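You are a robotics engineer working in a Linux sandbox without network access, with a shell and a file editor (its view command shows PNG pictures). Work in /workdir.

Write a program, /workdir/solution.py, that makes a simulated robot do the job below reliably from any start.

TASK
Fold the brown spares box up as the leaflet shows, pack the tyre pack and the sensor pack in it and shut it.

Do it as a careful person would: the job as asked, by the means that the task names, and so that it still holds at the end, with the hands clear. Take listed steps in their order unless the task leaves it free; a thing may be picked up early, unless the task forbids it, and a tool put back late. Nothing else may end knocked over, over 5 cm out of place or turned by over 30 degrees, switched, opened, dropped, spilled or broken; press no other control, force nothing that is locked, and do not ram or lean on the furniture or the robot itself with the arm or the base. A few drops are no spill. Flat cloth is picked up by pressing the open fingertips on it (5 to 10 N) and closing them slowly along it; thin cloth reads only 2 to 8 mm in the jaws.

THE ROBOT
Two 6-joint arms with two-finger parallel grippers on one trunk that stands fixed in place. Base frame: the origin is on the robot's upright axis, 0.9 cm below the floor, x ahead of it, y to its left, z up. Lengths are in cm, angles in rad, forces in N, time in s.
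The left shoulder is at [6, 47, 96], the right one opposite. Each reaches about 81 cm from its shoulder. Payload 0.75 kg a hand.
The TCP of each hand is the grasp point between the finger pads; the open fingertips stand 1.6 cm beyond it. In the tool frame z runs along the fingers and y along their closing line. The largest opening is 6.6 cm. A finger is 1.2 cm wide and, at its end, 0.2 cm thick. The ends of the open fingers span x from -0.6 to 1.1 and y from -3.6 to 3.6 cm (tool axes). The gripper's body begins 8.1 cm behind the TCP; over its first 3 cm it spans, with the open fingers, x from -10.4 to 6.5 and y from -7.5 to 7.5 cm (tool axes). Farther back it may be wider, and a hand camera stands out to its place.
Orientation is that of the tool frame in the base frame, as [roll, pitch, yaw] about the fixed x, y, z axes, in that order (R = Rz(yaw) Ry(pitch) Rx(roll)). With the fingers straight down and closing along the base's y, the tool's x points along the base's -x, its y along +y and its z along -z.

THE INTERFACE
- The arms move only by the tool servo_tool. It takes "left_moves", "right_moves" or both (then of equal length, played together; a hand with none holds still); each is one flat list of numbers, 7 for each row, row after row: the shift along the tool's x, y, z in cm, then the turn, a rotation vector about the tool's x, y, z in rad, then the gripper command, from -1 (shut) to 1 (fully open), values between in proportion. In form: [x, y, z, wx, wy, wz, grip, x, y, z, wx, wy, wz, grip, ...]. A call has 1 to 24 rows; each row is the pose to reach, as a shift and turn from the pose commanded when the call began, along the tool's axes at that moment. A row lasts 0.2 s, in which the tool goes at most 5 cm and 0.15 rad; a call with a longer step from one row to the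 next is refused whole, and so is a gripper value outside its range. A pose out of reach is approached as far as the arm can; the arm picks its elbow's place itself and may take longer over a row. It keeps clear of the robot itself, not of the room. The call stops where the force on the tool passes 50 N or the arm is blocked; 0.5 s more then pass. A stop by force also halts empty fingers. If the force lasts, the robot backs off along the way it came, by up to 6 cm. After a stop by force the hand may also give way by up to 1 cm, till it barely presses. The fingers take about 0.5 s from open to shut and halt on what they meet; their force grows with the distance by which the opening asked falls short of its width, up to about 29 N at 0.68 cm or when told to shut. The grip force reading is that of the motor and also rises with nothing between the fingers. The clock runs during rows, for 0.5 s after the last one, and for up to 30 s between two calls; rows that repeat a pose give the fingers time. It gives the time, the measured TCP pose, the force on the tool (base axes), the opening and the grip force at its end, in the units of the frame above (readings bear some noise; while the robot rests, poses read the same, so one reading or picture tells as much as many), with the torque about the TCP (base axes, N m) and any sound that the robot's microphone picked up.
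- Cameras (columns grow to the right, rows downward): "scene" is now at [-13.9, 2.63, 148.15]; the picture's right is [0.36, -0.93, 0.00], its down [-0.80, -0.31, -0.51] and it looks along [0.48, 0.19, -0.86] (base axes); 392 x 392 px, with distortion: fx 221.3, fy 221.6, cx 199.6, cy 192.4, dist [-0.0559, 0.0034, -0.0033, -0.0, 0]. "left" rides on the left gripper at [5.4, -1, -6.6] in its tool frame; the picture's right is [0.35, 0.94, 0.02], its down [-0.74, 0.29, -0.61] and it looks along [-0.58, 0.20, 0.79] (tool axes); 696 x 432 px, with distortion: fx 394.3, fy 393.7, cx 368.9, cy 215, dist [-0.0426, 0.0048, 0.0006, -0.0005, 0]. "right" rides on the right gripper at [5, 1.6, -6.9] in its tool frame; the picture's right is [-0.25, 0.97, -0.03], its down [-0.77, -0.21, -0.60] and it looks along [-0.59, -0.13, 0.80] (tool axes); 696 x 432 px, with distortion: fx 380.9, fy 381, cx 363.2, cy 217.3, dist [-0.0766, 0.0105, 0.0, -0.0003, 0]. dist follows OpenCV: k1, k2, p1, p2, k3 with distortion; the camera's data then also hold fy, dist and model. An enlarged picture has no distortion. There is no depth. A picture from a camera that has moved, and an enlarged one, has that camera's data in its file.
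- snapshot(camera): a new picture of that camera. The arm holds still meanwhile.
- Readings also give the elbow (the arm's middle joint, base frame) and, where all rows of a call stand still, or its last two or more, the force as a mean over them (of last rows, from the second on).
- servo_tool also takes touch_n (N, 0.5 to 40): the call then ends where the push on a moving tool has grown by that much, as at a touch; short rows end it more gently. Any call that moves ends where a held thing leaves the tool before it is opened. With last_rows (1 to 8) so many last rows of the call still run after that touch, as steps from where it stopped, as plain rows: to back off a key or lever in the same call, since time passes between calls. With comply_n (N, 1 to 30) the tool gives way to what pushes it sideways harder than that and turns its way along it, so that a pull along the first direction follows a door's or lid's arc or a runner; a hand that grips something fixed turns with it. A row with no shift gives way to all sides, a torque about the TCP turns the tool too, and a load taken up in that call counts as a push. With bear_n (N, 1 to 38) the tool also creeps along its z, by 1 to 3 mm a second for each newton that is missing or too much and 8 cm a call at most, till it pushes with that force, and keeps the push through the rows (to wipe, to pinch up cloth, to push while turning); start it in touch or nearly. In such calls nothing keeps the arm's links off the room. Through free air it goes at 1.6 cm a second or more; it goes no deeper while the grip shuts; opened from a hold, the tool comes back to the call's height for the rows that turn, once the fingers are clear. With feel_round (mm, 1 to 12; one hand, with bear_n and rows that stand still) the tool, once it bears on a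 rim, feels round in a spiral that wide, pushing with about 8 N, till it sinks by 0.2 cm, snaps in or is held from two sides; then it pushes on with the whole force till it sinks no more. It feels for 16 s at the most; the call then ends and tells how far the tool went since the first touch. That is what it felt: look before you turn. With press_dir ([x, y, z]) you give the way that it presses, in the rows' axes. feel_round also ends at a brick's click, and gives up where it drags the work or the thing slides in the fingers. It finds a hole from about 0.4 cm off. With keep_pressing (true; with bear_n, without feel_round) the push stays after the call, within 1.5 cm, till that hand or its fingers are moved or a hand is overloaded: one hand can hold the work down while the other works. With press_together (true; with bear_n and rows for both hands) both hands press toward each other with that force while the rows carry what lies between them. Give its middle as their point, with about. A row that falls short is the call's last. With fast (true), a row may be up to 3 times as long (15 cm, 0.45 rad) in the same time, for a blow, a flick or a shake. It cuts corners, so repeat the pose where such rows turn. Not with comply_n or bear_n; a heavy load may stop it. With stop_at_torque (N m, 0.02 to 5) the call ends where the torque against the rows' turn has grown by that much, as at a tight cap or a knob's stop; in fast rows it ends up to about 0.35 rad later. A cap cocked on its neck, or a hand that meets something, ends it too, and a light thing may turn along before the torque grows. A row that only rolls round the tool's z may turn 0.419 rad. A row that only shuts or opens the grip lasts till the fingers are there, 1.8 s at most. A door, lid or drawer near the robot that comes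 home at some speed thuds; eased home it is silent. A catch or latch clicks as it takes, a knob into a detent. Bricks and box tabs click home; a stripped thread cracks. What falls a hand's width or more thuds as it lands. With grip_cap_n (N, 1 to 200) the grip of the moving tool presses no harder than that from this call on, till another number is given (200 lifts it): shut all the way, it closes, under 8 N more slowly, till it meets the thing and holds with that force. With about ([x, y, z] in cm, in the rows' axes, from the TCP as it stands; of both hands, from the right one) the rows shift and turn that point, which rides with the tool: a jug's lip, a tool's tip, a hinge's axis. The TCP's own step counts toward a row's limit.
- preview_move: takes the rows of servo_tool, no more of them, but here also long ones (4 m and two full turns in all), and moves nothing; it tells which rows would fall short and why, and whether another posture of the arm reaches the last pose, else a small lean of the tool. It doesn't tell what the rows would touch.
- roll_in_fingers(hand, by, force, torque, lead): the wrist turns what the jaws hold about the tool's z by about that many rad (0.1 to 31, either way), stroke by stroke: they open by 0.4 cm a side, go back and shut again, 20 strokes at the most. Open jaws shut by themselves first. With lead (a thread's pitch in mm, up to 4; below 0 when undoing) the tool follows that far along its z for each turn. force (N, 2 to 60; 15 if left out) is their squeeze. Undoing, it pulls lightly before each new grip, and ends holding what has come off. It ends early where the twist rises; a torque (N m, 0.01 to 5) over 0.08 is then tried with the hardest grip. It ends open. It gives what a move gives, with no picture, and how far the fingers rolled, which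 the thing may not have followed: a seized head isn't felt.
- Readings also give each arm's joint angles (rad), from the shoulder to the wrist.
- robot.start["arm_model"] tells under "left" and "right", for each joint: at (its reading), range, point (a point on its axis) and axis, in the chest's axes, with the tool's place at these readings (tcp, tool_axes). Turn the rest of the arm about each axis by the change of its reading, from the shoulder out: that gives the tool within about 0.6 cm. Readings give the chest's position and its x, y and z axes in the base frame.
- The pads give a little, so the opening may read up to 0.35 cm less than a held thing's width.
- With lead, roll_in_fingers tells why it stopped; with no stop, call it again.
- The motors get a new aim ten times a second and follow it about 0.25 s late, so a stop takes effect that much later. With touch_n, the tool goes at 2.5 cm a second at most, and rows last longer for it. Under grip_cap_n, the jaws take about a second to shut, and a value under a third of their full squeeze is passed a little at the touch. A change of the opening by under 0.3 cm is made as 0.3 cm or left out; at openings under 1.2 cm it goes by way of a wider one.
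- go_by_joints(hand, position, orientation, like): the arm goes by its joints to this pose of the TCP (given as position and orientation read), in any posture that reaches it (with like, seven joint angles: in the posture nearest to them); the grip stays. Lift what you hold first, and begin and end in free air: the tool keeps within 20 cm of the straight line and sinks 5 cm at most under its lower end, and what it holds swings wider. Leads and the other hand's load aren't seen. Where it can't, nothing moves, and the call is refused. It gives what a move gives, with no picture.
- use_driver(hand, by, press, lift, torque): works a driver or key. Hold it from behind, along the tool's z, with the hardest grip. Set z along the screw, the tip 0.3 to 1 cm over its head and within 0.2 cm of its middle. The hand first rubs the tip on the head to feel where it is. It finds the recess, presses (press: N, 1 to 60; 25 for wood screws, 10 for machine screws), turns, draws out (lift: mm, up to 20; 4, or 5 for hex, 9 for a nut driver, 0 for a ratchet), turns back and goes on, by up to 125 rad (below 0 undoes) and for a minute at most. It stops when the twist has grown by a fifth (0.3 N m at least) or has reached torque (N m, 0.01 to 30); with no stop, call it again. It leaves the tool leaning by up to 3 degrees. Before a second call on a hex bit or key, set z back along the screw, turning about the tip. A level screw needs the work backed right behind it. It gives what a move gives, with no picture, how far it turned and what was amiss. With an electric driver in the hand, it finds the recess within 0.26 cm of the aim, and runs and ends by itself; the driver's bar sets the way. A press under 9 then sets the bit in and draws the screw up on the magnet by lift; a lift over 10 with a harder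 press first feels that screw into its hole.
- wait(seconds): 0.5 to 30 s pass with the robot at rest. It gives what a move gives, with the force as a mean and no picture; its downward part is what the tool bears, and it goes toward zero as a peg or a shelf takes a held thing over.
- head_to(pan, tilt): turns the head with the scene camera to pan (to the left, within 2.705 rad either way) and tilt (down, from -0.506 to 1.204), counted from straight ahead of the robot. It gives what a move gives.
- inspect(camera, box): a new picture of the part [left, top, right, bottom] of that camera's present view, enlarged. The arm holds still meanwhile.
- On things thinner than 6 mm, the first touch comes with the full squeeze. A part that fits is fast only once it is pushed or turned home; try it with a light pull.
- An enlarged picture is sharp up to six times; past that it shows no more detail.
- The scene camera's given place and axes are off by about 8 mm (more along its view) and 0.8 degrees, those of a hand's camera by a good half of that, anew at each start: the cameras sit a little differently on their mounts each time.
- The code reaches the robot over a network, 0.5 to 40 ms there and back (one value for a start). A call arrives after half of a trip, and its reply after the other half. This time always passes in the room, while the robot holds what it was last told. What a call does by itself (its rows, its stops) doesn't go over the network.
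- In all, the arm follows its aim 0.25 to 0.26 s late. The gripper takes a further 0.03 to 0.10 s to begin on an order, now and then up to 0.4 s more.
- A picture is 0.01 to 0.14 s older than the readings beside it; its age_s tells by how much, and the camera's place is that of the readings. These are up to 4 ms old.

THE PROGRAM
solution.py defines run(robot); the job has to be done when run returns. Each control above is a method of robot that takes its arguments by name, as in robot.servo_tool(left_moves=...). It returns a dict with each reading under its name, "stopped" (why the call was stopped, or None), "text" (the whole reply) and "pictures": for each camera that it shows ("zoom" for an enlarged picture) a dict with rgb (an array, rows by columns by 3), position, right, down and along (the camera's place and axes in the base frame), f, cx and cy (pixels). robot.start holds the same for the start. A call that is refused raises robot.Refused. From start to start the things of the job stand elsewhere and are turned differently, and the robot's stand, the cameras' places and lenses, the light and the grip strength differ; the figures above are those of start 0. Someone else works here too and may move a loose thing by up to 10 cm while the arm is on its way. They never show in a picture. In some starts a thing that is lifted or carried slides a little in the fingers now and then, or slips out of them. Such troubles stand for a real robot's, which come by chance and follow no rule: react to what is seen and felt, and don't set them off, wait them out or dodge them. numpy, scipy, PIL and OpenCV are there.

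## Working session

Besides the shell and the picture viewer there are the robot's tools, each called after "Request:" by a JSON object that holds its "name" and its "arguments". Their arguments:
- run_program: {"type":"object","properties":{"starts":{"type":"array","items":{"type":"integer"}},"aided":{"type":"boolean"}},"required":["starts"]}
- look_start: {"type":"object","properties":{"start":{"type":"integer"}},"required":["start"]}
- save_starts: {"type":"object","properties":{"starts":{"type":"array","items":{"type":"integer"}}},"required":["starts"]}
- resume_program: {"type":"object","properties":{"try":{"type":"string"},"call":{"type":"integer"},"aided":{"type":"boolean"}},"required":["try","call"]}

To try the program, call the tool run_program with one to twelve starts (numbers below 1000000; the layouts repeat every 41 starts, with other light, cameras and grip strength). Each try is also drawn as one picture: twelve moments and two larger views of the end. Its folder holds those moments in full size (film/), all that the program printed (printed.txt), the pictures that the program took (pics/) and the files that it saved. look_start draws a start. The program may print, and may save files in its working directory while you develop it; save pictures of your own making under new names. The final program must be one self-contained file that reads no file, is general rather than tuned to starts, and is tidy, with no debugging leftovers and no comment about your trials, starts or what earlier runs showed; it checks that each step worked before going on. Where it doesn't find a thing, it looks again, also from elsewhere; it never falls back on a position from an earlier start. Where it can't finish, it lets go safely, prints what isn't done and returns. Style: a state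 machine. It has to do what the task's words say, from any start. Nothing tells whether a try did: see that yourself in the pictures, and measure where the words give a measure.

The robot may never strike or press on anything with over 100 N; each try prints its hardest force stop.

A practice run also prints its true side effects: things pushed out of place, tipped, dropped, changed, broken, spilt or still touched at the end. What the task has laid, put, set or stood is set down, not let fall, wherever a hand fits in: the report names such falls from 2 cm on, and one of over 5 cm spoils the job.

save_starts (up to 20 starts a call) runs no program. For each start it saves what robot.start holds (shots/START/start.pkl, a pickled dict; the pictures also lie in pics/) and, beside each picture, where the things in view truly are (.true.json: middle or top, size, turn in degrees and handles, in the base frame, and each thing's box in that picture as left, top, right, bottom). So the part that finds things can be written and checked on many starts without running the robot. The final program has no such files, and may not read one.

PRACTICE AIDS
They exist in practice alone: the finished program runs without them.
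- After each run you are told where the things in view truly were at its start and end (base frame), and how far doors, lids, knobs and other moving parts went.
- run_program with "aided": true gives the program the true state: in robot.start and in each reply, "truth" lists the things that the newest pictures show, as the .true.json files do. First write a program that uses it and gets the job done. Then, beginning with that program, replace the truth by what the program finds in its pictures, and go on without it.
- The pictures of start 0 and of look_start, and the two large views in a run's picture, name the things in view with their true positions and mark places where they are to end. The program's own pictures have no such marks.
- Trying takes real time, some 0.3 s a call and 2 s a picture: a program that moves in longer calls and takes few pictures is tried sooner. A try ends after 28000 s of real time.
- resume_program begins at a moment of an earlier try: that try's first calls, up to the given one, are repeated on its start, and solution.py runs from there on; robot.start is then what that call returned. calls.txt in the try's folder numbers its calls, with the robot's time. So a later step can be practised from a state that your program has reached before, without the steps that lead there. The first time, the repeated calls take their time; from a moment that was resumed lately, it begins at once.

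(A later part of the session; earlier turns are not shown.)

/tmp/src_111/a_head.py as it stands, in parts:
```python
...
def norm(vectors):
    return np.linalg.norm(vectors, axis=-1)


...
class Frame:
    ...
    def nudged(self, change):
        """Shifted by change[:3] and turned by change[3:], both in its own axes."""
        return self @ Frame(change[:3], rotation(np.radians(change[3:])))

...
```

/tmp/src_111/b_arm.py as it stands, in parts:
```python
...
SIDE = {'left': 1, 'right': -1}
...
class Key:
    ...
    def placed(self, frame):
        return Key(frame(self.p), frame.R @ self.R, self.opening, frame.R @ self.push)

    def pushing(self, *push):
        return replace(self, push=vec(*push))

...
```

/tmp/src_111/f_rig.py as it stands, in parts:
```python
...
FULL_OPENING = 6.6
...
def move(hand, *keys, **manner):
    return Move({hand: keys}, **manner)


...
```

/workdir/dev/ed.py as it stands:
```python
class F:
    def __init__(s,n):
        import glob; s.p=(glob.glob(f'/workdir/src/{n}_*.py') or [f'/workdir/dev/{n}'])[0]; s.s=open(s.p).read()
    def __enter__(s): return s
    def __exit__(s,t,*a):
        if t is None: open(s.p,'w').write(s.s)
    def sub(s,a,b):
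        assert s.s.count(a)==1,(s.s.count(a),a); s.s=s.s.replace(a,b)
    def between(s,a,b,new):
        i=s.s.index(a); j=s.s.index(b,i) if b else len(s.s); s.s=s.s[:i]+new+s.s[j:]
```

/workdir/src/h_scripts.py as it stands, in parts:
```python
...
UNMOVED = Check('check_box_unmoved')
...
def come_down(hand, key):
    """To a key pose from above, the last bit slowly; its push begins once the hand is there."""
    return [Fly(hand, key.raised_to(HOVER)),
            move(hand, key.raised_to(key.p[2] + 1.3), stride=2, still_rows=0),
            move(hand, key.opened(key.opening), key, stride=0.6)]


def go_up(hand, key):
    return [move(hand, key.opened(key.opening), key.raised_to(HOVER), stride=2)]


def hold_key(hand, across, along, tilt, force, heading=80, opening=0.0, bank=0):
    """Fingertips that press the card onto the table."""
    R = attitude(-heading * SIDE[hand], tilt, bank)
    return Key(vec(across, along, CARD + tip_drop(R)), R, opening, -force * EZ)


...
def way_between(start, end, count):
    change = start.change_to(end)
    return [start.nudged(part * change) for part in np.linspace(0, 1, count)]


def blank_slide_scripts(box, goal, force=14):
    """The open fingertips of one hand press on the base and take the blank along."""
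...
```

```bash
cd /workdir && cat src/f_rig.py; cat src/e_room.py | sed -n 1,110p
```

```text
# ---------------------------------------------------------------- moving and looking

FULL_OPENING = 6.6
FULL_GRIP = 200
ROWS_PER_CALL = 24


@dataclass(frozen=True)
class Fly:
    """A hand goes through free air to a key pose."""
    hand: str
    key: Key

    @property
    def paths(self):
        return {self.hand: [self.key]}


@dataclass(frozen=True)
class Move:
    """Hands follow key poses together, in rows of at most `stride` cm and `swing` degrees."""
    paths: dict
    stride: float = 1.5
    swing: float = 5.2
    still_rows: int = 1
    dwell: float = 0.0
    grip: float = FULL_GRIP
    bearing: float = 0.0
    carrying: bool = False
    unless_clicked: bool = False


@dataclass(frozen=True)
class Check:
    """The job makes sure of something, by its method of this name, before the script goes on."""
    name: str
    paths: dict = field(default_factory=dict)


def move(hand, *keys, **manner):
    return Move({hand: keys}, **manner)


def keys_of(script, hand):
    return [key for step in script for key in step.paths.get(hand, ())]


def placed(script, frame):
    """A script whose key poses are given in a frame, taken to that frame's parent."""
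    return [Fly(step.hand, step.key.placed(frame)) if isinstance(step, Fly) else
            replace(step, paths={hand: [key.placed(frame) for key in path]
                                 for hand, path in step.paths.items()}) for step in script]


def parked(hand):
    return Key(vec(31, 50 * SIDE[hand], 98), attitude(0, 0))


class Rig:
    """The robot, with its arms and its cameras corrected as far as they are calibrated."""

    def __init__(self, robot):
        self.robot = robot
        self.arms = {hand: Arm(hand) for hand in SIDE}
        self.room = self.overview = self.readings = None
        self.scene_error = BASE
        self.card_colours = {}
        self.clicks = 0
        self.note(robot.start)

    def note(self, reply):
        if 'left_position' in reply:
            self.readings = reply
            for hand, arm in self.arms.items():
                arm.read_joints = np.delete(reply[f'{hand}_joint angles'], 2)
        self.clicks += sum(line.count('click') for line in re.findall('heard:.*', reply['text']))

    def call(self, control, **arguments):
        try:
            reply = getattr(self.robot, control)(**arguments)
        except self.robot.Refused as refusal:
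            raise Trouble(f'{control} was refused: {refusal}') from None
        self.note(reply)
        return reply

    def tips(self, hand):
        """Where the fingertips are now."""
        tool = self.arms[hand].tool()
        return Key(tool(FINGERTIP), tool.R, max(self.readings[f'{hand}_width'], 0))

    def flight_margin(self, hand, stations):
        """By how much a way in joint angles keeps clear, or at least as clear as its ends."""
        way = np.concatenate([np.linspace(a, b, 9) for a, b in zip(stations, stations[1:])])
        hull = np.array([links(hand, joints)[0](FINGERTIP + np.r_[HAND_HULL, [[0, 0, 0]]])
                         for joints in way + self.arms[hand].zero_errors])
        margins = (self.room.off_leaflet(hull).min(1) - 4,
                   hull[..., 2].min(1) - self.room.height - 10)
        return min(margin.min() - min(0, margin[0], margin[-1]) + 0.5 for margin in margins)

    def route(self, hand, goal):
        start = self.arms[hand].read_joints
        if self.room is None or self.flight_margin(hand, [start, goal]) > 0:
            return []
        bends = itertools.product((0, 0.15, -0.15), (0, -0.15, -0.3, -0.5), (0, 0.25, 0.5))
        for bend in sorted(bends, key=norm):
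            station = np.clip((start + goal) / 2 + (*bend, 0, 0, 0), JOINT_LOW, JOINT_HIGH)
            if self.flight_margin(hand, [start, station, goal]) > 0:
                return [station]
        raise Trouble(f'the {hand} hand has no clear way')

    def hop(self, hand, joints, tool=None, splits=2):
        """Goes straight in joint angles; a way that is refused as a whole is tried in halves."""
        tool = tool or links(hand, joints)[0]
        try:
            reply = self.call('go_by_joints', hand=hand, position=tool.p.tolist(),
                              orientation=Rotation.from_matrix(tool.R).as_euler('xyz').tolist(),
                              like=np.insert(joints, 2, 0).tolist())
        except Trouble:
            if not splits:
                raise
            self.hop(hand, (self.arms[hand].read_joints + joints) / 2, None, splits - 1)
            return self.hop(hand, joints, tool, splits - 1)
        if reply['stopped']:
            raise Trouble(reply['stopped'])

    def fly(self, hand, key, keys_to_come=()):
        arm = self.arms[hand]
        arm.choose_wrist([key, *keys_to_come])
        goal, arm.key = arm.joints_for(key), None
        for station in self.route(hand, goal):
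            self.hop(hand, station)
        arm.aimed_joints = arm.read_joints
        tool = arm.command_for(key)
        self.hop(hand, goal, tool)
        arm.commanded, arm.key = tool, key.opened(self.tips(hand).opening)

    def take_over(self, hand):
        """Goes on from where the hand is, after a stop has dropped its last command."""
        arm = self.arms[hand]
        arm.commanded = links(hand, arm.read_joints)[0]
        if arm.key is None:
            arm.key, arm.aimed_joints = self.tips(hand), arm.read_joints

    def start_afresh(self, hand):
        """Forgets where the hand was meant to be, and gives where it is."""
        self.arms[hand].key = None
        self.take_over(hand)
        return self.arms[hand].key

    def rows_for(self, step):
        """For each row, each moving hand's tool pose to ask for and its opening."""
        rows = []
        for index in range(max(map(len, step.paths.values()))):
            legs = {hand: (self.arms[hand].key, path[min(index, len(path) - 1)])
                    for hand, path in step.paths.items()}
            count = max(1, *(int(np.ceil(max(
                norm(b.p - a.p) / step.stride, np.degrees(norm(rotvec(a.R.T @ b.R))) / step.swing,
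                norm(b.push - a.push) / 6) - 1e-6)) for a, b in legs.values()))
            for part in np.arange(1, count + 1) / count:
                rows.append({})
                for hand, (a, b) in legs.items():
                    key, arm = a.toward(b, part), self.arms[hand]
                    push_change = (b.push - a.push) / count * (norm(b.p - a.p) < 0.01)
                    rows[-1][hand], arm.key = (arm.command_for(key, push_change), key.opening), b
        return rows + rows[-1:] * step.still_rows

    def eased(self, rows):
        """The rows, with more put in wherever one lies too far from the one before."""
        last, result = {hand: self.arms[hand].commanded for hand in rows[0]}, []
        for row in rows:
            changes = {hand: last[hand].change_to(tool) for hand, (tool, _) in row.items()}
            count = 1 + int(max(max(norm(c[:3]) / 4.5, norm(c[3:]) / 8.4) for c in changes.values()))
            result += [{hand: (last[hand].nudged(changes[hand] * part / count), row[hand][1])
                        for hand in row} for part in range(1, count + 1)]
            last = {hand: tool for hand, (tool, _) in row.items()}
        return result

    def resumed(self, rows):
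        """The rows to go on with after a stop, which has also eased a hand that only holds."""
        busy = {hand: (arm.commanded, arm.key.opening) for hand, arm in self.arms.items()
                if hand in rows[0] or not self.is_parked(hand)}
        for hand in busy:
            self.take_over(hand)
        return self.eased([{**busy, **row} for row in rows])

    def follow(self, step):
        rows = self.eased(self.rows_for(step))
        while rows:
            batch, moves = rows[:ROWS_PER_CALL], dict(bear_n=step.bearing) if step.bearing else {}
            for hand in batch[0]:
                arm, numbers = self.arms[hand], []
                for tool, opening in (row[hand] for row in batch):
                    change = arm.commanded.change_to(tool)
                    numbers += [*change[:3], *np.radians(change[3:]),
                                np.clip(2 * opening / FULL_OPENING - 1, -1, 1)]
                moves[f'{hand}_moves'], arm.commanded = list(map(float, numbers)), batch[-1][hand][0]
            stopped = self.call('servo_tool', grip_cap_n=step.grip, **moves)['stopped']
            if stopped and (step.carrying or 'held thing' not in stopped):
                raise Trouble(stopped)
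            if stopped:
                at_row = re.search(r'row (\d+)', stopped)
                rows = self.resumed(rows[(int(at_row[1]) if at_row else len(batch)) - 1:])
            else:
                rows = rows[ROWS_PER_CALL:]
        if step.dwell:
            self.call('wait', seconds=float(np.clip(step.dwell, 0.5, 30)))

    def play(self, script, checker=None):
        for step in script:
            if isinstance(step, Check):
                getattr(checker, step.name)()
            elif isinstance(step, Fly):
                self.fly(step.hand, step.key, keys_of(script, step.hand))
            elif not (step.unless_clicked and self.clicks >= TABS):
                self.follow(step)

    def is_parked(self, hand):
        return norm(self.tips(hand).p - parked(hand).p) < 4

    def back_off(self, hand):
        """Eases the hand's push and its grip, and draws it out the way that its fingers point."""
        now = self.start_afresh(hand)
        gripping = now.opening > 0.15 and self.readings[f'{hand}_grasp_force'] > 2
        loose = now.opened(min(now.opening + 1.5 * gripping, FULL_OPENING))
        for back, up in ((14, 0), (8, 4), (0, 10), (3, 3)):
            out = replace(loose, p=loose.p - back * loose.R[:, 2] + up * EZ)
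            if self.room.hand_margin(hand, *stacked([out])) > 0:
                return self.follow(move(hand, loose, loose, loose, out))

    def cover_arms(self, picture):
        for hand, arm in self.arms.items():
            tool, points, _ = links(hand, arm.read_joints + arm.zero_errors)
            scale = picture.focal[0] / norm(tool.p - picture.camera.p)
            picture.cover(tool(FINGERTIP + np.r_[HAND_HULL, [[0, 3.6, 0], [0, -3.6, 0]]]), int(1.5 * scale))
            picture.cover(points[2:4], int(6 * scale))

    def park(self):
        for hand in SIDE:
            if not self.is_parked(hand):
                self.fly(hand, parked(hand))

    def look_around(self):
        self.overview = Picture(self.call('snapshot', camera='scene')['pictures']['scene'])
        self.overview.camera @= self.scene_error
        return self.overview

    def look_at(self, points, border):
        """An enlarged scene picture of the points, with a border in cm."""
        pixels = self.overview.project(np.concatenate(
            [points + border * way for way in (EX, -EX, EY, -EY)]))
        size = self.overview.rgb.shape[0]
        half = min(np.ptp(pixels, axis=0).max(), size) / 2
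        middle = np.clip((pixels.min(0) + pixels.max(0)) / 2, half, size - half)
        part = [int(edge) for edge in (*(middle - half), *(middle + half))]
        picture = Picture(self.call('inspect', camera='scene', box=part)['pictures']['zoom'])
        picture.camera @= self.scene_error
        return picture

    def look_from(self, hand):
        """A picture from a hand's camera with the fingers covered, and the camera's given mount."""
        picture = Picture(self.call('snapshot', camera=hand)['pictures'][hand])
        arm, half = self.arms[hand], self.tips(hand).opening / 2
        mount = links(hand, arm.read_joints)[0].inverse() @ picture.camera
        picture.camera = (arm.tool() @ mount).nudged(arm.camera_error)
        tip, middle, root = (list(itertools.product(width, (half, outside), [depth]))
                             for width, outside, depth in (((-0.6, 1.1), half + 0.3, 1.6),
                                                           ((-1.6, 2.0), half + 2.4, -3.4),
                                                           ((-2.0, 2.4), 0.6 * half + 4, -5)))
        for side, corners in itertools.product((1, -1), (tip + middle, middle + root)):
            picture.cover(arm.tool()(corners * vec(1, side, 1)), 18)
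        return picture, mount


# ---------------------------------------------------------------- the table and what stands on it

LEAFLET_HALF_WIDTH, LEAFLET_DEPTH, LEAFLET_HEIGHT, LEAFLET_LEAN = 21.0, 19.3, 26.5, 27.0
PACK_HEIGHT = 1.8
COLOUR_STRENGTHS = (0.7, 0.45, 0.28)
PACK_SIZES = {'tyre pack': (9.8, 5.0), 'sensor pack': (7.0, 4.5)}


def hull_of(points, tolerance=0.3):
    """The outline round points as seen from above, counterclockwise."""
    hull = cv2.convexHull(np.asarray(points, np.float32)[:, :2].copy())
    return cv2.approxPolyDP(hull, tolerance, True)[:, 0].astype(float)


def depth_inside(outline, points):
    edges = np.roll(outline, -1, 0) - outline
    inward = edges[:, ::-1] * (-1, 1) / norm(edges)[:, None]
    return (points[..., :2] @ inward.T - (outline * inward).sum(1)).min(-1)


@dataclass
class Room:
    """The table's height and outline, and the leaflet's frame at the middle of its foot."""
    height: float
    table: np.ndarray
    leaflet: Frame

    def off_leaflet(self, points):
        back, aside, _ = np.moveaxis(self.leaflet.local(points), -1, 0)
        up = points[..., 2] - self.height
        return np.maximum.reduce([up * sind(LEAFLET_LEAN) - back * cosd(LEAFLET_LEAN),
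                                  abs(aside) - LEAFLET_HALF_WIDTH, up - LEAFLET_HEIGHT,
                                  back - LEAFLET_DEPTH])

    def hand_margin(self, hand, tips, R):
        """How many cm a run of fingertip poses has to spare, in the arm's reach and in the room."""
        hull = tips[..., None, :] + HAND_HULL @ np.swapaxes(R, -1, -2)
        platform = np.maximum(hull[..., 0] - PLATFORM_EDGE, hull[..., 2] - PLATFORM_TOP - 2) - 0.3
        clear = np.minimum(np.minimum(platform, self.off_leaflet(hull) - 1).min(-1),
                           self.off_leaflet(tips) - 2)
        return np.minimum(posture_margins(hand, tips, R).max(0), clear.min(-1))


def find_leaflet(picture, height):
    def outline_at(place):
        slope = vec(sind(LEAFLET_LEAN), 0, cosd(LEAFLET_LEAN))
        edge = [(aside * EY, -slope) for aside in np.arange(-20, 20.1, 0.5)]
        edge += [(s * LEAFLET_HALF_WIDTH * EY + up * slope, s * EY)
                 for s in (-1, 1) for up in np.arange(1, 18, 0.5)]
        points, out = zip(*edge)
        return place(points), np.array(out) @ place.R.T

    blue = picture.rgb[..., 2].copy()
    table = picture.read(blue, picture.project(level_grid((28, 60), (-30, 55), height, 2)))
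    paleness = 0.3 * np.log(np.maximum(blue, np.percentile(table, 30)))
    place = Frame.level(62, 15, height, 0)
    for reach, swing in ((28, 40), (12, 6), (3, 4)):
        place = search_place(picture, paleness, outline_at, place, reach, swing)
    return place


def find_table(picture, height):
    """The outline of the green top, counterclockwise, as far as it is in view."""
    grid = level_grid((12, 90), (-80, 95), height, 0.5)
    redness = cv2.medianBlur(picture.read(picture.redness, picture.project(grid)), 5)
    seen = picture.shows(grid)
    middle = seen & (abs(grid[..., 0] - 45) < 18) & (abs(grid[..., 1] - 15) < 48)
    green = seen & (redness < np.percentile(redness[middle], 20) + 0.11)
    green = cv2.morphologyEx(green.astype(np.uint8), cv2.MORPH_OPEN, disc(2))
    _, blobs = cv2.connectedComponents(green)
    return hull_of(grid[(green > 0) & np.isin(blobs, blobs[middle])], 1.0)


def find_room(picture, blank):
    height = blank.place.p[2]
    table = find_table(picture, height)
    picture.cover(blank.rims()[0], 2)
    return Room(height, table, find_leaflet(picture, height))


@dataclass(frozen=True)
class Pack:
    """A pack's frame under its middle, with x along its length, and its length and width."""
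    place: Frame
    size: np.ndarray

    def corners(self):
        signs = np.array(list(itertools.product((-0.5, 0.5), (-0.5, 0.5), (0, 1))))
        return self.place(signs * (*self.size, PACK_HEIGHT))


def card_colour(picture, blank):
    """The redness and blueness of the card, as this picture's camera would see it without glare."""
    points = blank.place(level_grid((-7, 8), (-18, 30), CARD, 1))
    pixels = picture.project(points)
    redness, blueness = (np.median(picture.read(image, pixels)[picture.shows(points)])
                         for image in (picture.redness, picture.blueness))
    return max(redness, 0.12), min(blueness, -0.22)


def cover_raised_card(picture, box):
    """Marks in a picture those parts of the box that stand higher than a pack."""
    for name in PANELS:
        points = box.frames[name](STROKES[STROKE_PANELS == list(PANELS).index(name), 0])
        points = points[points[:, 2] > box.place.p[2] + CARD + PACK_HEIGHT]
        if len(points):
            picture.cover(points, int(0.5 * picture.focal[0] / norm(box.place.p - picture.camera.p)) + 1)


def pack_patches(picture, name, card, strength):
```

```bash
cd /workdir; cat dev/z_dev.py | head -150; cat dev/rs dev/x2.py; ls runs | tail -12; ls runs/111_start22; ls runs/111_start22/pics | wc -l
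```

```text
# ======== development wrapper ========
import builtins, pickle, time, traceback
np.set_printoptions(precision=2, suppress=True, linewidth=170)
_OUT = open('out.txt', 'w')
def print(*a): builtins.print('#%d' % DEV.n, re.sub(r' \(the readings are.*', '', ' '.join(map(str, a))), file=_OUT, flush=True)
class Halt(BaseException): pass
class DEV: states = {}; resume = None; until = None; film = (); halt = False; n = 0; t = 0; T = {}; log = []; seen = []; rig = None; job = None; note = ('',)
class Spy:
    def __init__(s, robot):
        s._r = robot; s.start = robot.start; s.Refused = robot.Refused; s._keep('start', robot.start)
    def _keep(s, name, r):
        DEV.t = r.get('t', DEV.t)
        for t in r.get('truth', []): DEV.T[t['name']] = t
        DEV.seen = [t['name'] for t in r.get('truth', [])]
        x = [l for l in r['text'].split('\n') if l and not l.startswith(('t:', 'left_', 'right_', 'chest', 'head', 'truth', 'left joints', 'right joints'))]
        x = [l for l in x if 'held thing' not in l and not l.startswith(('stops so far', 'stopped in'))]
        if x and not r['pictures']: print('  MSG', str(x)[:200])
        if r['pictures'] and name != 'start':
            pics = {}
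            for c, p in r['pictures'].items():
                pics[c] = dict(p); pics[c]['rgb'] = cv2.imencode('.png', np.asarray(p['rgb'], np.uint8))[1]
            rig = DEV.rig; job = DEV.job
            DEV.log.append(dict(n=DEV.n, pics=pics, T=dict(DEV.T), seen=DEV.seen, note=DEV.note,
                readings={k: v for k, v in rig.readings.items() if k not in ('pictures', 'truth', 'arm_model')},
                se2=(rig.scene_error.p, rig.scene_error.R), cc=dict(rig.card_colours), cal={h: (a.zero_errors, a.camera_error) for h, a in rig.arms.items()},
                box=job and job.box and (job.box.place.p, job.box.place.yaw, dict(job.box.angles))))
    def __getattr__(s, name):
        def f(**k):
            DEV.n += 1
            try: r = getattr(s._r, name)(**k)
            except s.Refused:
                if 'like' in k: print('refused', k['hand'], DEV.rig.arms[k['hand']].read_joints, np.delete(k['like'], 2))
                raise
            s._keep(name, r); return r
        return f
_init = Rig.__init__
def _i(s, robot): DEV.rig = s; _init(s, robot)
Rig.__init__ = _i
def true_place():
    t = DEV.T['brown spares box']; c = vec(*t['centre'][:2]); a = []
    for n, (u, v) in (('lid flap', (0, 30.2)), ('left lid wing', (-8.2, 22.08)), ('right lid wing', (8.2, 22.08)), ('lid', (0, 13.95))):
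        x = DEV.T.get('brown spares box ' + n)
        if x and x['name'] in DEV.seen and abs(x['pivot'][2] - t['centre'][2]) < .3: a.append((bearing(vec(*x['pivot'][:2]) - c) - bearing((u, v)), v * v))
    yaw = np.average([x[0] for x in a], weights=[x[1] for x in a]) if a else t['yaw']
    return Frame.level(*c, (t['centre'][2] + sum(t['foot_top_z'])) / 3 - .15, float(np.clip(yaw, t['yaw'] - .5, t['yaw'] + .5)))
SHORT = {'near side': 'nS', 'far side': 'fS', 'near back ear': 'nB', 'far back ear': 'fB', 'near front ear': 'nF', 'far front ear': 'fF', 'front wall': 'FW', 'wall top': 'WT', 'inner wall': 'IW', 'near wing': 'nW', 'far wing': 'fW', 'flap': 'FL', 'back wall': 'BW', 'lid': 'LID'}
def tname(n): return 'brown spares box ' + n.replace('near', 'left').replace('far', 'right').replace('wing', 'lid wing').replace('flap', 'lid flap')
def true_angles(): return {n: DEV.T[tname(n)]['now'] for n in SHORT if tname(n) in DEV.T}
_run = globals().get('run')
def run(robot):
    t0 = time.time()
    try: (globals().get('main') or _run)(Spy(robot))
    except Halt: pass
    except Exception: print(traceback.format_exc(limit=-4)[-900:])
    print('sim %.0f real %.0f cpu %.0f' % (DEV.t, time.time() - t0, time.process_time()))
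    pickle.dump(DEV.log, open('log.pkl', 'wb')); pickle.dump(DEV.states, open('states.pkl', 'wb'))

def _wrap(cls, name, before=None, after=None):
    f = getattr(cls, name)
    def g(s, *a, **k):
        if before: before(s)
        r = f(s, *a, **k)
        if after: after(s, r)
        return r
    g.__name__ = name; setattr(cls, name, g)
DEV.last = {}; DEV.off = None; DEV.place = None
def _cal(s, r):
    if s.planner and DEV.T:
        DEV.off = s.box.place @ true_place().inverse(); print('cal', true_place().change_to(s.box.place)[[0, 1, 2, 5]])
    if s.planner: print('leaflet', s.rig.room.leaflet.p[:2].round(), round(s.rig.room.leaflet.yaw))
def _dec(s, r):
    T = true_angles() if DEV.T else {}; o = []
    for n, k in SHORT.items():
        a = s.box.angles[n]; t = T.get(n, a); l = DEV.last.get(n, (0, 0))
        if abs(a - l[0]) > 4 or abs(t - l[1]) > 4: DEV.last[n] = (a, t); o.append('%s=%.0f' % (k, a) + ('(%.0f)' % t if abs(a - t) > 3.5 else ''))
    p = s.box.place
    if DEV.place is None or p.distance(DEV.place) > .5: o.append('at %.1f %.1f %.0f' % (*p.p[:2], p.yaw))
    DEV.place = p
    if DEV.off:
        e = (DEV.off @ true_place()).change_to(p)[[0, 1, 5]]
        if abs(e[:2]).max() > .35 or abs(e[2]) > 1: o.append('ERR%s' % e)
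    nm = r and r.__name__
    print(*o, '>', {'fold': s.fold_name, 'shift': s.goal and 'shift %.0f %.0f %.0f' % (*s.goal.p[:2], s.goal.yaw)}.get(nm) or '%s %s' % (nm, s.pack_name in s.packs and (s.pack_name[0] + str(s.packs[s.pack_name].place.p[:2].round()))))
_wrap(Job, '__init__', after=lambda s, r: setattr(DEV, 'job', s))
_wrap(Job, 'calibrate', after=_cal); _wrap(Job, 'decide', after=_dec)
for _n in ('survey', 'calibrate', 'see_box', 'see_packs', 'check_box_unmoved', 'check_pack_unmoved'):
    _wrap(Job, _n, before=lambda s, n=_n: setattr(DEV, 'note', (n, s.fold_name, s.pack_name, dict(s.expected))))


def _f(f): return f and (f.p, f.R)
def save_state(s):
    r = s.rig
    DEV.states[DEV.n] = pickle.dumps(dict(arms={h: (a.zero_errors, a.camera_error) for h, a in r.arms.items()}, se2=_f(r.scene_error), cc=r.card_colours, pan=s.pan,
        room=(r.room.height, r.room.table, _f(r.room.leaflet)), box=(_f(s.box.place), s.box.angles), clicks=r.clicks, locked=s.locked,
        packs={n: (_f(p.place), p.size) for n, p in s.packs.items()}, tries=dict(s.tries), off=_f(DEV.off), T=DEV.T,
        creasing={n: vars(c) for n, c in s.creasing.items()}))
def load_state(s):
    d = pickle.loads(DEV.resume); r = s.rig; DEV.resume = None
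    for h, a in r.arms.items(): a.zero_errors, a.camera_error = d['arms'][h]
    s.pan = d.get('pan', .15); r.card_colours = d.get('cc', dict(scene=(.31, -.35), left=(.25, -.35), right=(.1, -.35))); r.room = Room(*d['room'][:2], Frame(*d['room'][2])); s.box = Box(Frame(*d['box'][0]), d['box'][1])
    r.clicks = d['clicks']; s.locked = d['locked']; s.packs = {n: Pack(Frame(*f), z) for n, (f, z) in d['packs'].items()}
    DEV.off = d['off'] and Frame(*d['off']); DEV.T = {**d['T'], **DEV.T}
    c = r.look_around().camera; r.scene_error = Frame(*d['se2']) if 'se2' in d else c.inverse() @ Frame(*d['se']) @ c; r.overview.camera @= r.scene_error
    s.planner = Planner(r.room); s.calibrated_at = s.box.place
    return s.look
_survey = Job.survey
def survey(s): return load_state(s) if DEV.resume else _survey(s)
Job.survey = survey
def _until(s, r):
    if DEV.until and DEV.until(s): raise Halt
_wrap(Job, 'decide', before=save_state, after=_until)
def shot(s, tag='', box=None):
    DEV.note = ('film', tag); j = DEV.job
    s.look_at(j.box.place(np.array(DEV.view or [[-12, -17, 0], [12, 14, 7]], float)), 0)
    T = true_angles(); o = []
    for n, k in SHORT.items():
        if n in T and abs(T[n] - DEV.shown.get(n, j.box.angles[n])) > 1.5: DEV.shown[n] = T[n]; o.append('%s=%.0f' % (k, T[n]))
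    if DEV.off:
        e = j.box.place.change_to(DEV.off @ true_place())[[0, 1, 5]]
        if abs(e - DEV.shown.get('e', 0)).max() > .3: o.append('moved%s' % e.round(1)); DEV.shown['e'] = e
    for h, a in s.arms.items():
        if a.key and not s.is_parked(h) and h[0] in tag:
            o.append('%s d%s F%s' % (h[0], ((s.tips(h).p - a.key.p) @ j.box.place.R).round(1), (vec(*s.readings[h + '_force']) @ j.box.place.R).round().astype(int)))
    print('   ', *o)
DEV.view = None; DEV.shown = {}; DEV.rows = 24
_follow = Rig.follow
def follow(s, step):
    global ROWS_PER_CALL
    on = DEV.job.planner and (DEV.state in DEV.film or DEV.state == 'fold' and DEV.job.fold_name in DEV.film)
    if not on: return _follow(s, step)
    ROWS_PER_CALL = DEV.rows; c = s.call
    def call(name, **k):
        r = c(name, **k)
        if name == 'servo_tool' and (DEV.only is None or DEV.only in step.paths) and min(DEV.job.box.place.local(s.tips(h).p)[2] for h in step.paths) < DEV.below: shot(s, ''.join(h[0] for h in step.paths))
        return r
    s.call = call
    try: _follow(s, step)
    finally: del s.call; ROWS_PER_CALL = 24
Rig.follow = follow; DEV.only = None; DEV.below = 8
_ct = Job.count_try
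def count_try(s, state):
    DEV.state = state; DEV.shown = {}
    if state == 'recover' and DEV.halt: shot(s.rig, 'lr'); raise Halt
    _ct(s, state)
Job.count_try = count_try
#!/usr/bin/env python3
# rs run call 'python settings' [extra files]: a dev build that goes on from a saved state (run '-' for none)
import sys,glob,pickle,subprocess
run,call,code,*extra=sys.argv[1:]
subprocess.run(['/workdir/dev/mk','dev',*extra])
with open('/workdir/solution.py','a') as f:
    if run!='-':
        d=glob.glob(f'/workdir/runs/{run}*')[0]; g=glob.glob(f'/tmp/data/{run}*.st') or [d+'/states.pkl']; S=pickle.load(open(g[0],'rb'))
        f.write(f'\nDEV.resume={S[int(call)]!r}\nDEV.n={call}\n'); print(d)
    f.write('\n'+code+'\n')

def _more(s,r):
    DEV.note=('extra',); b=s.box
    for n in DEV.ex:
        if tname(n) not in DEV.seen and 'ear' not in n or n==s.fold_name: s.rig.look_at(b.frames[n](PANELS[n].outline),5)
_wrap(Job,'see_box',before=lambda s:setattr(DEV,'ex',list(s.expected)),after=_more)
107_start6
108_start6
109_start10
110_start10
111_start20
111_start21
111_start22
111_start23
111_start24
111_start25
111_start26
111_start27
calls.txt
film
film.png
pics
printed.txt
solution.py
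206
```

```bash
cd /workdir && cat src/b_arm.py
```

```text
# ---------------------------------------------------------------- the arms

SIDE = {'left': 1, 'right': -1}
OTHER = {'left': 'right', 'right': 'left'}
JOINT_LOW = vec(-3.054, -1.815, 0.035, -3.054, -1.832, -3.054)
JOINT_HIGH = vec(3.054, 1.221, 3.106, 3.054, 2.199, 3.054)
UPPER_ARM, FOREARM, HAND = vec(6, 0, 30), 30.0, 20.0
FINGERTIP = vec(0.15, 0, 1.6)

# How far each soft joint gives: per N m of weight, per N m of push, and to its own friction.
JOINT_SAG = np.radians([0, 0.172, 0.11, 1.5, 0.85, 0])
JOINT_GIVE = np.radians([0.85, 0.25, 0.27, 1.5, 0.85, 2.5])
JOINT_LAG = np.radians([0.29, 0.62, 0.45, 0.1, 0.1, 0.33])
JOINT_REVERSAL_TORQUE = vec(0.15, 0.5, 0.35, 0.05, 0.05, 0.05)

# Outer corners of the gripper's body and the wrist, in tool axes from the fingertips.
HAND_HULL = np.array([[6.5, 0, -8.3], [-10.4, 2.2, -9.7], [-10.4, -2.2, -9.7], [-11, 0, -14],
                      *itertools.product((-2, 2), (-7.5, 7.5), (-9.7,)),
                      *itertools.product((-3, 3), (-3.5, 3.5), (-21.6,))])


def shoulder(hand):
    return vec(6, 47 * SIDE[hand], 96)


def links(hand, joints):
    """The tool's frame, and a point on and the direction of each joint's axis."""
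    roll = -SIDE[hand] * EZ
    spans = (0 * EZ, UPPER_ARM, FOREARM * EZ, 0 * EZ, 0 * EZ, HAND * EZ)
    p, R, points, axes = shoulder(hand), np.eye(3), [], []
    for axis, angle, span in zip((roll, EY, EY, roll, EY, roll), joints, spans):
        points.append(p)
        axes.append(R @ axis)
        R = R @ about(axis, angle)
        p = p + R @ span
    return Frame(p, R), np.array(points), np.array(axes)


def solve_arm(hand, tips, R):
    """Joint angles for fingertip poses (arrays of them too), and the reach left to spare."""
    roll = -SIDE[hand]
    wrist = tips - R @ (FINGERTIP + HAND * EZ) - shoulder(hand)
    upper, crank = norm(UPPER_ARM), np.arctan2(UPPER_ARM[0], UPPER_ARM[2])
    bend = np.arccos(np.clip(
        (norm(wrist) ** 2 - upper ** 2 - FOREARM ** 2) / (2 * upper * FOREARM), -1, 1))
    swing = np.arctan2(wrist[..., 1], wrist[..., 0])
    lift = (np.arctan2(norm(wrist[..., :2]), wrist[..., 2]) - crank
            - np.arctan2(FOREARM * np.sin(bend), upper + FOREARM * np.cos(bend)))
    rest = about(EY, -(lift + bend + crank)) @ about(EZ, -swing) @ R
    joints = np.stack([roll * swing, lift, bend + crank,
                       roll * np.arctan2(rest[..., 1, 2], rest[..., 0, 2]),
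                       np.arccos(np.clip(rest[..., 2, 2], -1, 1)),
                       roll * np.arctan2(rest[..., 2, 1], -rest[..., 2, 0])], -1)
    return joints, upper + FOREARM - norm(wrist)


def with_wrist_flipped(joints):
    """The other posture for the same pose: the wrist bent the other way."""
    return (joints * (1, 1, 1, 1, -1, 1) + np.pi * vec(1, 1, 1, 2, 1, 2)) % (2 * np.pi) - np.pi


def posture_margins(hand, tips, R):
    """Roughly how many cm a run of poses stays from full stretch, limits and a straight wrist.

    The run goes along the last axis of the poses. The margins are for the plain wrist, then for
    the flipped one.
    """
    plain, spare = solve_arm(hand, tips, R)
    common = np.minimum.reduce([spare - 0.6, 25 * (2.7 - plain[..., 2]), 15 * (plain[..., 4] - 0.1)])
    margins = []
    for joints in (plain, with_wrist_flipped(plain)):
        to_limit = np.minimum(joints - JOINT_LOW, JOINT_HIGH - joints).min(-1)
        wraps = np.ptp(joints, axis=-2).max(-1) > 4.5
        margins.append(np.minimum(common, 25 * (to_limit - 0.08)).min(-1) - 20 * wraps)
    return np.array(margins)


def weight_torques(tool, points, axes):
    top, elbow, wrist = points[0], points[2], points[3]
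    masses = [(1, (top + elbow) / 2, 0.8), (2, elbow + 0.35 * (wrist - elbow), 0.35),
              (3, elbow + 0.8 * (wrist - elbow), 0.45), (4, wrist + tool.R @ vec(0, 0, 4), 0.2),
              (5, wrist + tool.R @ vec(-1.5, 0, 9), 0.6)]
    torques = np.zeros(6)
    for joint, centre, kg in masses:
        torques[:joint + 1] -= np.cross(axes, centre - points)[:joint + 1, 2] * kg * 0.0981
    return torques


def attitude(heading, tilt, bank=0):
    """Fingers down with their tips leading toward `heading` by `tilt`, and to its left by `bank`.

    The jaws close across the heading.
    """
    return turn(EZ, heading) @ turn(EX, bank) @ turn(EY, 180 - tilt)


def tip_drop(R):
    """How far the lowest corner of a leaning fingertip lies under its middle."""
    return 0.45 * abs(R[2, 0]) + 0.2 * abs(R[2, 1])


@dataclass(frozen=True)
class Key:
    """A key pose: the point between the fingertips, the tool's axes, its opening and its push."""
    p: np.ndarray
    R: np.ndarray
    opening: float = 0.0
    push: np.ndarray = field(default_factory=lambda: np.zeros(3))

    def placed(self, frame):
        return Key(frame(self.p), frame.R @ self.R, self.opening, frame.R @ self.push)

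    def pushing(self, *push):
        return replace(self, push=vec(*push))

    def opened(self, opening):
        return Key(self.p, self.R, opening)

    def raised_to(self, height):
        return Key(vec(*self.p[:2], height), self.R, self.opening)

    def toward(self, other, part):
        return Key(self.p + part * (other.p - self.p),
                   self.R @ rotation(part * rotvec(self.R.T @ other.R)),
                   self.opening + part * (other.opening - self.opening),
                   self.push + part * (other.push - self.push))


def stacked(keys):
    return np.array([key.p for key in keys]), np.array([key.R for key in keys])


class Arm:
    """One arm's calibration, and the commands that bring its true fingertips to a key pose."""

    def __init__(self, hand):
        self.hand = hand
        self.zero_errors = np.zeros(6)
        self.camera_error = np.zeros(6)
        self.read_joints = self.aimed_joints = self.commanded = self.key = None
        self.friction_side = np.zeros(6)
        self.flipped = False

    def tool(self):
        return links(self.hand, self.read_joints + self.zero_errors)[0]

    def choose_wrist(self, keys):
        plain, flipped = posture_margins(self.hand, *stacked(keys))
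        self.flipped = plain < min(flipped, 2.5)

    def joints_for(self, key):
        joints, spare = solve_arm(self.hand, key.p, key.R)
        joints = (with_wrist_flipped(joints) if self.flipped else joints) - self.zero_errors
        if spare <= 0 or (joints < JOINT_LOW).any() or (joints > JOINT_HIGH).any():
            raise Trouble(f'the {self.hand} hand cannot reach {key.p.round(1)}')
        return joints

    def command_for(self, key, push_change=np.zeros(3)):
        """The tool pose to ask for, so that weight, friction and push leave the tips at `key`."""
        joints = self.joints_for(key)
        tool, points, axes = links(self.hand, joints)
        levers = np.cross(axes, tool(FINGERTIP) - points) / 100
        drive = ((joints - self.aimed_joints) / np.radians(0.08)
                 + levers @ push_change / JOINT_REVERSAL_TORQUE)
        self.friction_side = np.clip(self.friction_side + drive, -1, 1)
        self.aimed_joints = joints
        return links(self.hand, joints - JOINT_SAG * weight_torques(tool, points, axes)
                     + JOINT_LAG * self.friction_side + JOINT_GIVE * (levers @ key.push))[0]
```

```bash
cd /workdir/dev
python3 - <<'E'
from ed import F
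with F('c') as f:
    f.sub("TABS = 2\n","TABS = 2\nSLOT_LINE = -7.94\n")
with F('h') as f:
    f.between("def blank_slide_scripts","def lid_slide_scripts",'''def blank_slide_scripts(box, goal, force=10):
    """The corners of two fingertips are rubbed into the base's slots and take the blank along."""
    places = [box.place.nudged(rub * np.eye(6)[1]) for rub in (0, 0.7, -0.7)] + way_between(box.place, goal, 6)
    for hand, tilt in itertools.product(SIDE, (35, 25, 48, -35, -25)):
        press = hold_key(hand, 0, SLOT_LINE - 0.4 * SIDE[hand] * np.sign(tilt), tilt, force, 90, FULL_OPENING)
        keys = [press.placed(place) for place in places]
        drags = [b.pushing(*b.push + 0.4 * force * (b.p - a.p) / max(norm(b.p - a.p), 0.5))
                 for a, b in zip(keys, keys[1:])]
        yield [*placed(come_down(hand, press), box.place), UNMOVED,
               move(hand, *drags, stride=0.5, swing=2), *placed(go_up(hand, press), goal)]


''')
E
./rs - - "DEV.film=('shift',); DEV.rows=6; DEV.below=1.5; DEV.view=[[-9,-14,0],[9,0,3]]; DEV.until=lambda s: s.tries['shift']>=3 or s.tries['shift'] and s.goal is s.box.place" x2.py; cat o; cat f
```

```text
#!/bin/bash
# o [n] [lines]: print out.txt of the last n runs, and keep their logs in /tmp/data
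mkdir -p /tmp/data
for r in $(ls -d /workdir/runs/* | tail -${1:-1}); do b=$(basename $r); echo "== $b"; [ -f $r/log.pkl ] && mv $r/log.pkl /tmp/data/$b.pkl; [ -f $r/states.pkl ] && mv $r/states.pkl /tmp/data/$b.st; cut -c1-220 $r/out.txt | head -${2:-70}; done
#!/usr/bin/env python3
# f run [cols] [size] [slice] [note]: contact sheet of a run's film pictures
import sys; sys.path.insert(0,'/workdir/dev')
from L import *
a=sys.argv[1:]+[None]*5; S=int(a[2] or 300); ims=[]
for name,Lg in logs(a[0]):
    E=[e for e in Lg if e['note'] and e['note'][0]==(a[4] or 'film')]
    if a[3]: E=eval('E['+a[3]+']') if ':' in a[3] else [e for e in E if e['n'] in eval(a[3]+',')]
    for e in E:
        im=cv2.resize(e['pic']['rgb'],(S,S),interpolation=cv2.INTER_AREA if S<392 else cv2.INTER_CUBIC); cv2.putText(im,str(e['n']),(3,14),0,.5,(255,255,0)); ims.append(im)
sheet(ims,int(a[1] or 5),'/tmp/a.png'); print(len(ims))
```

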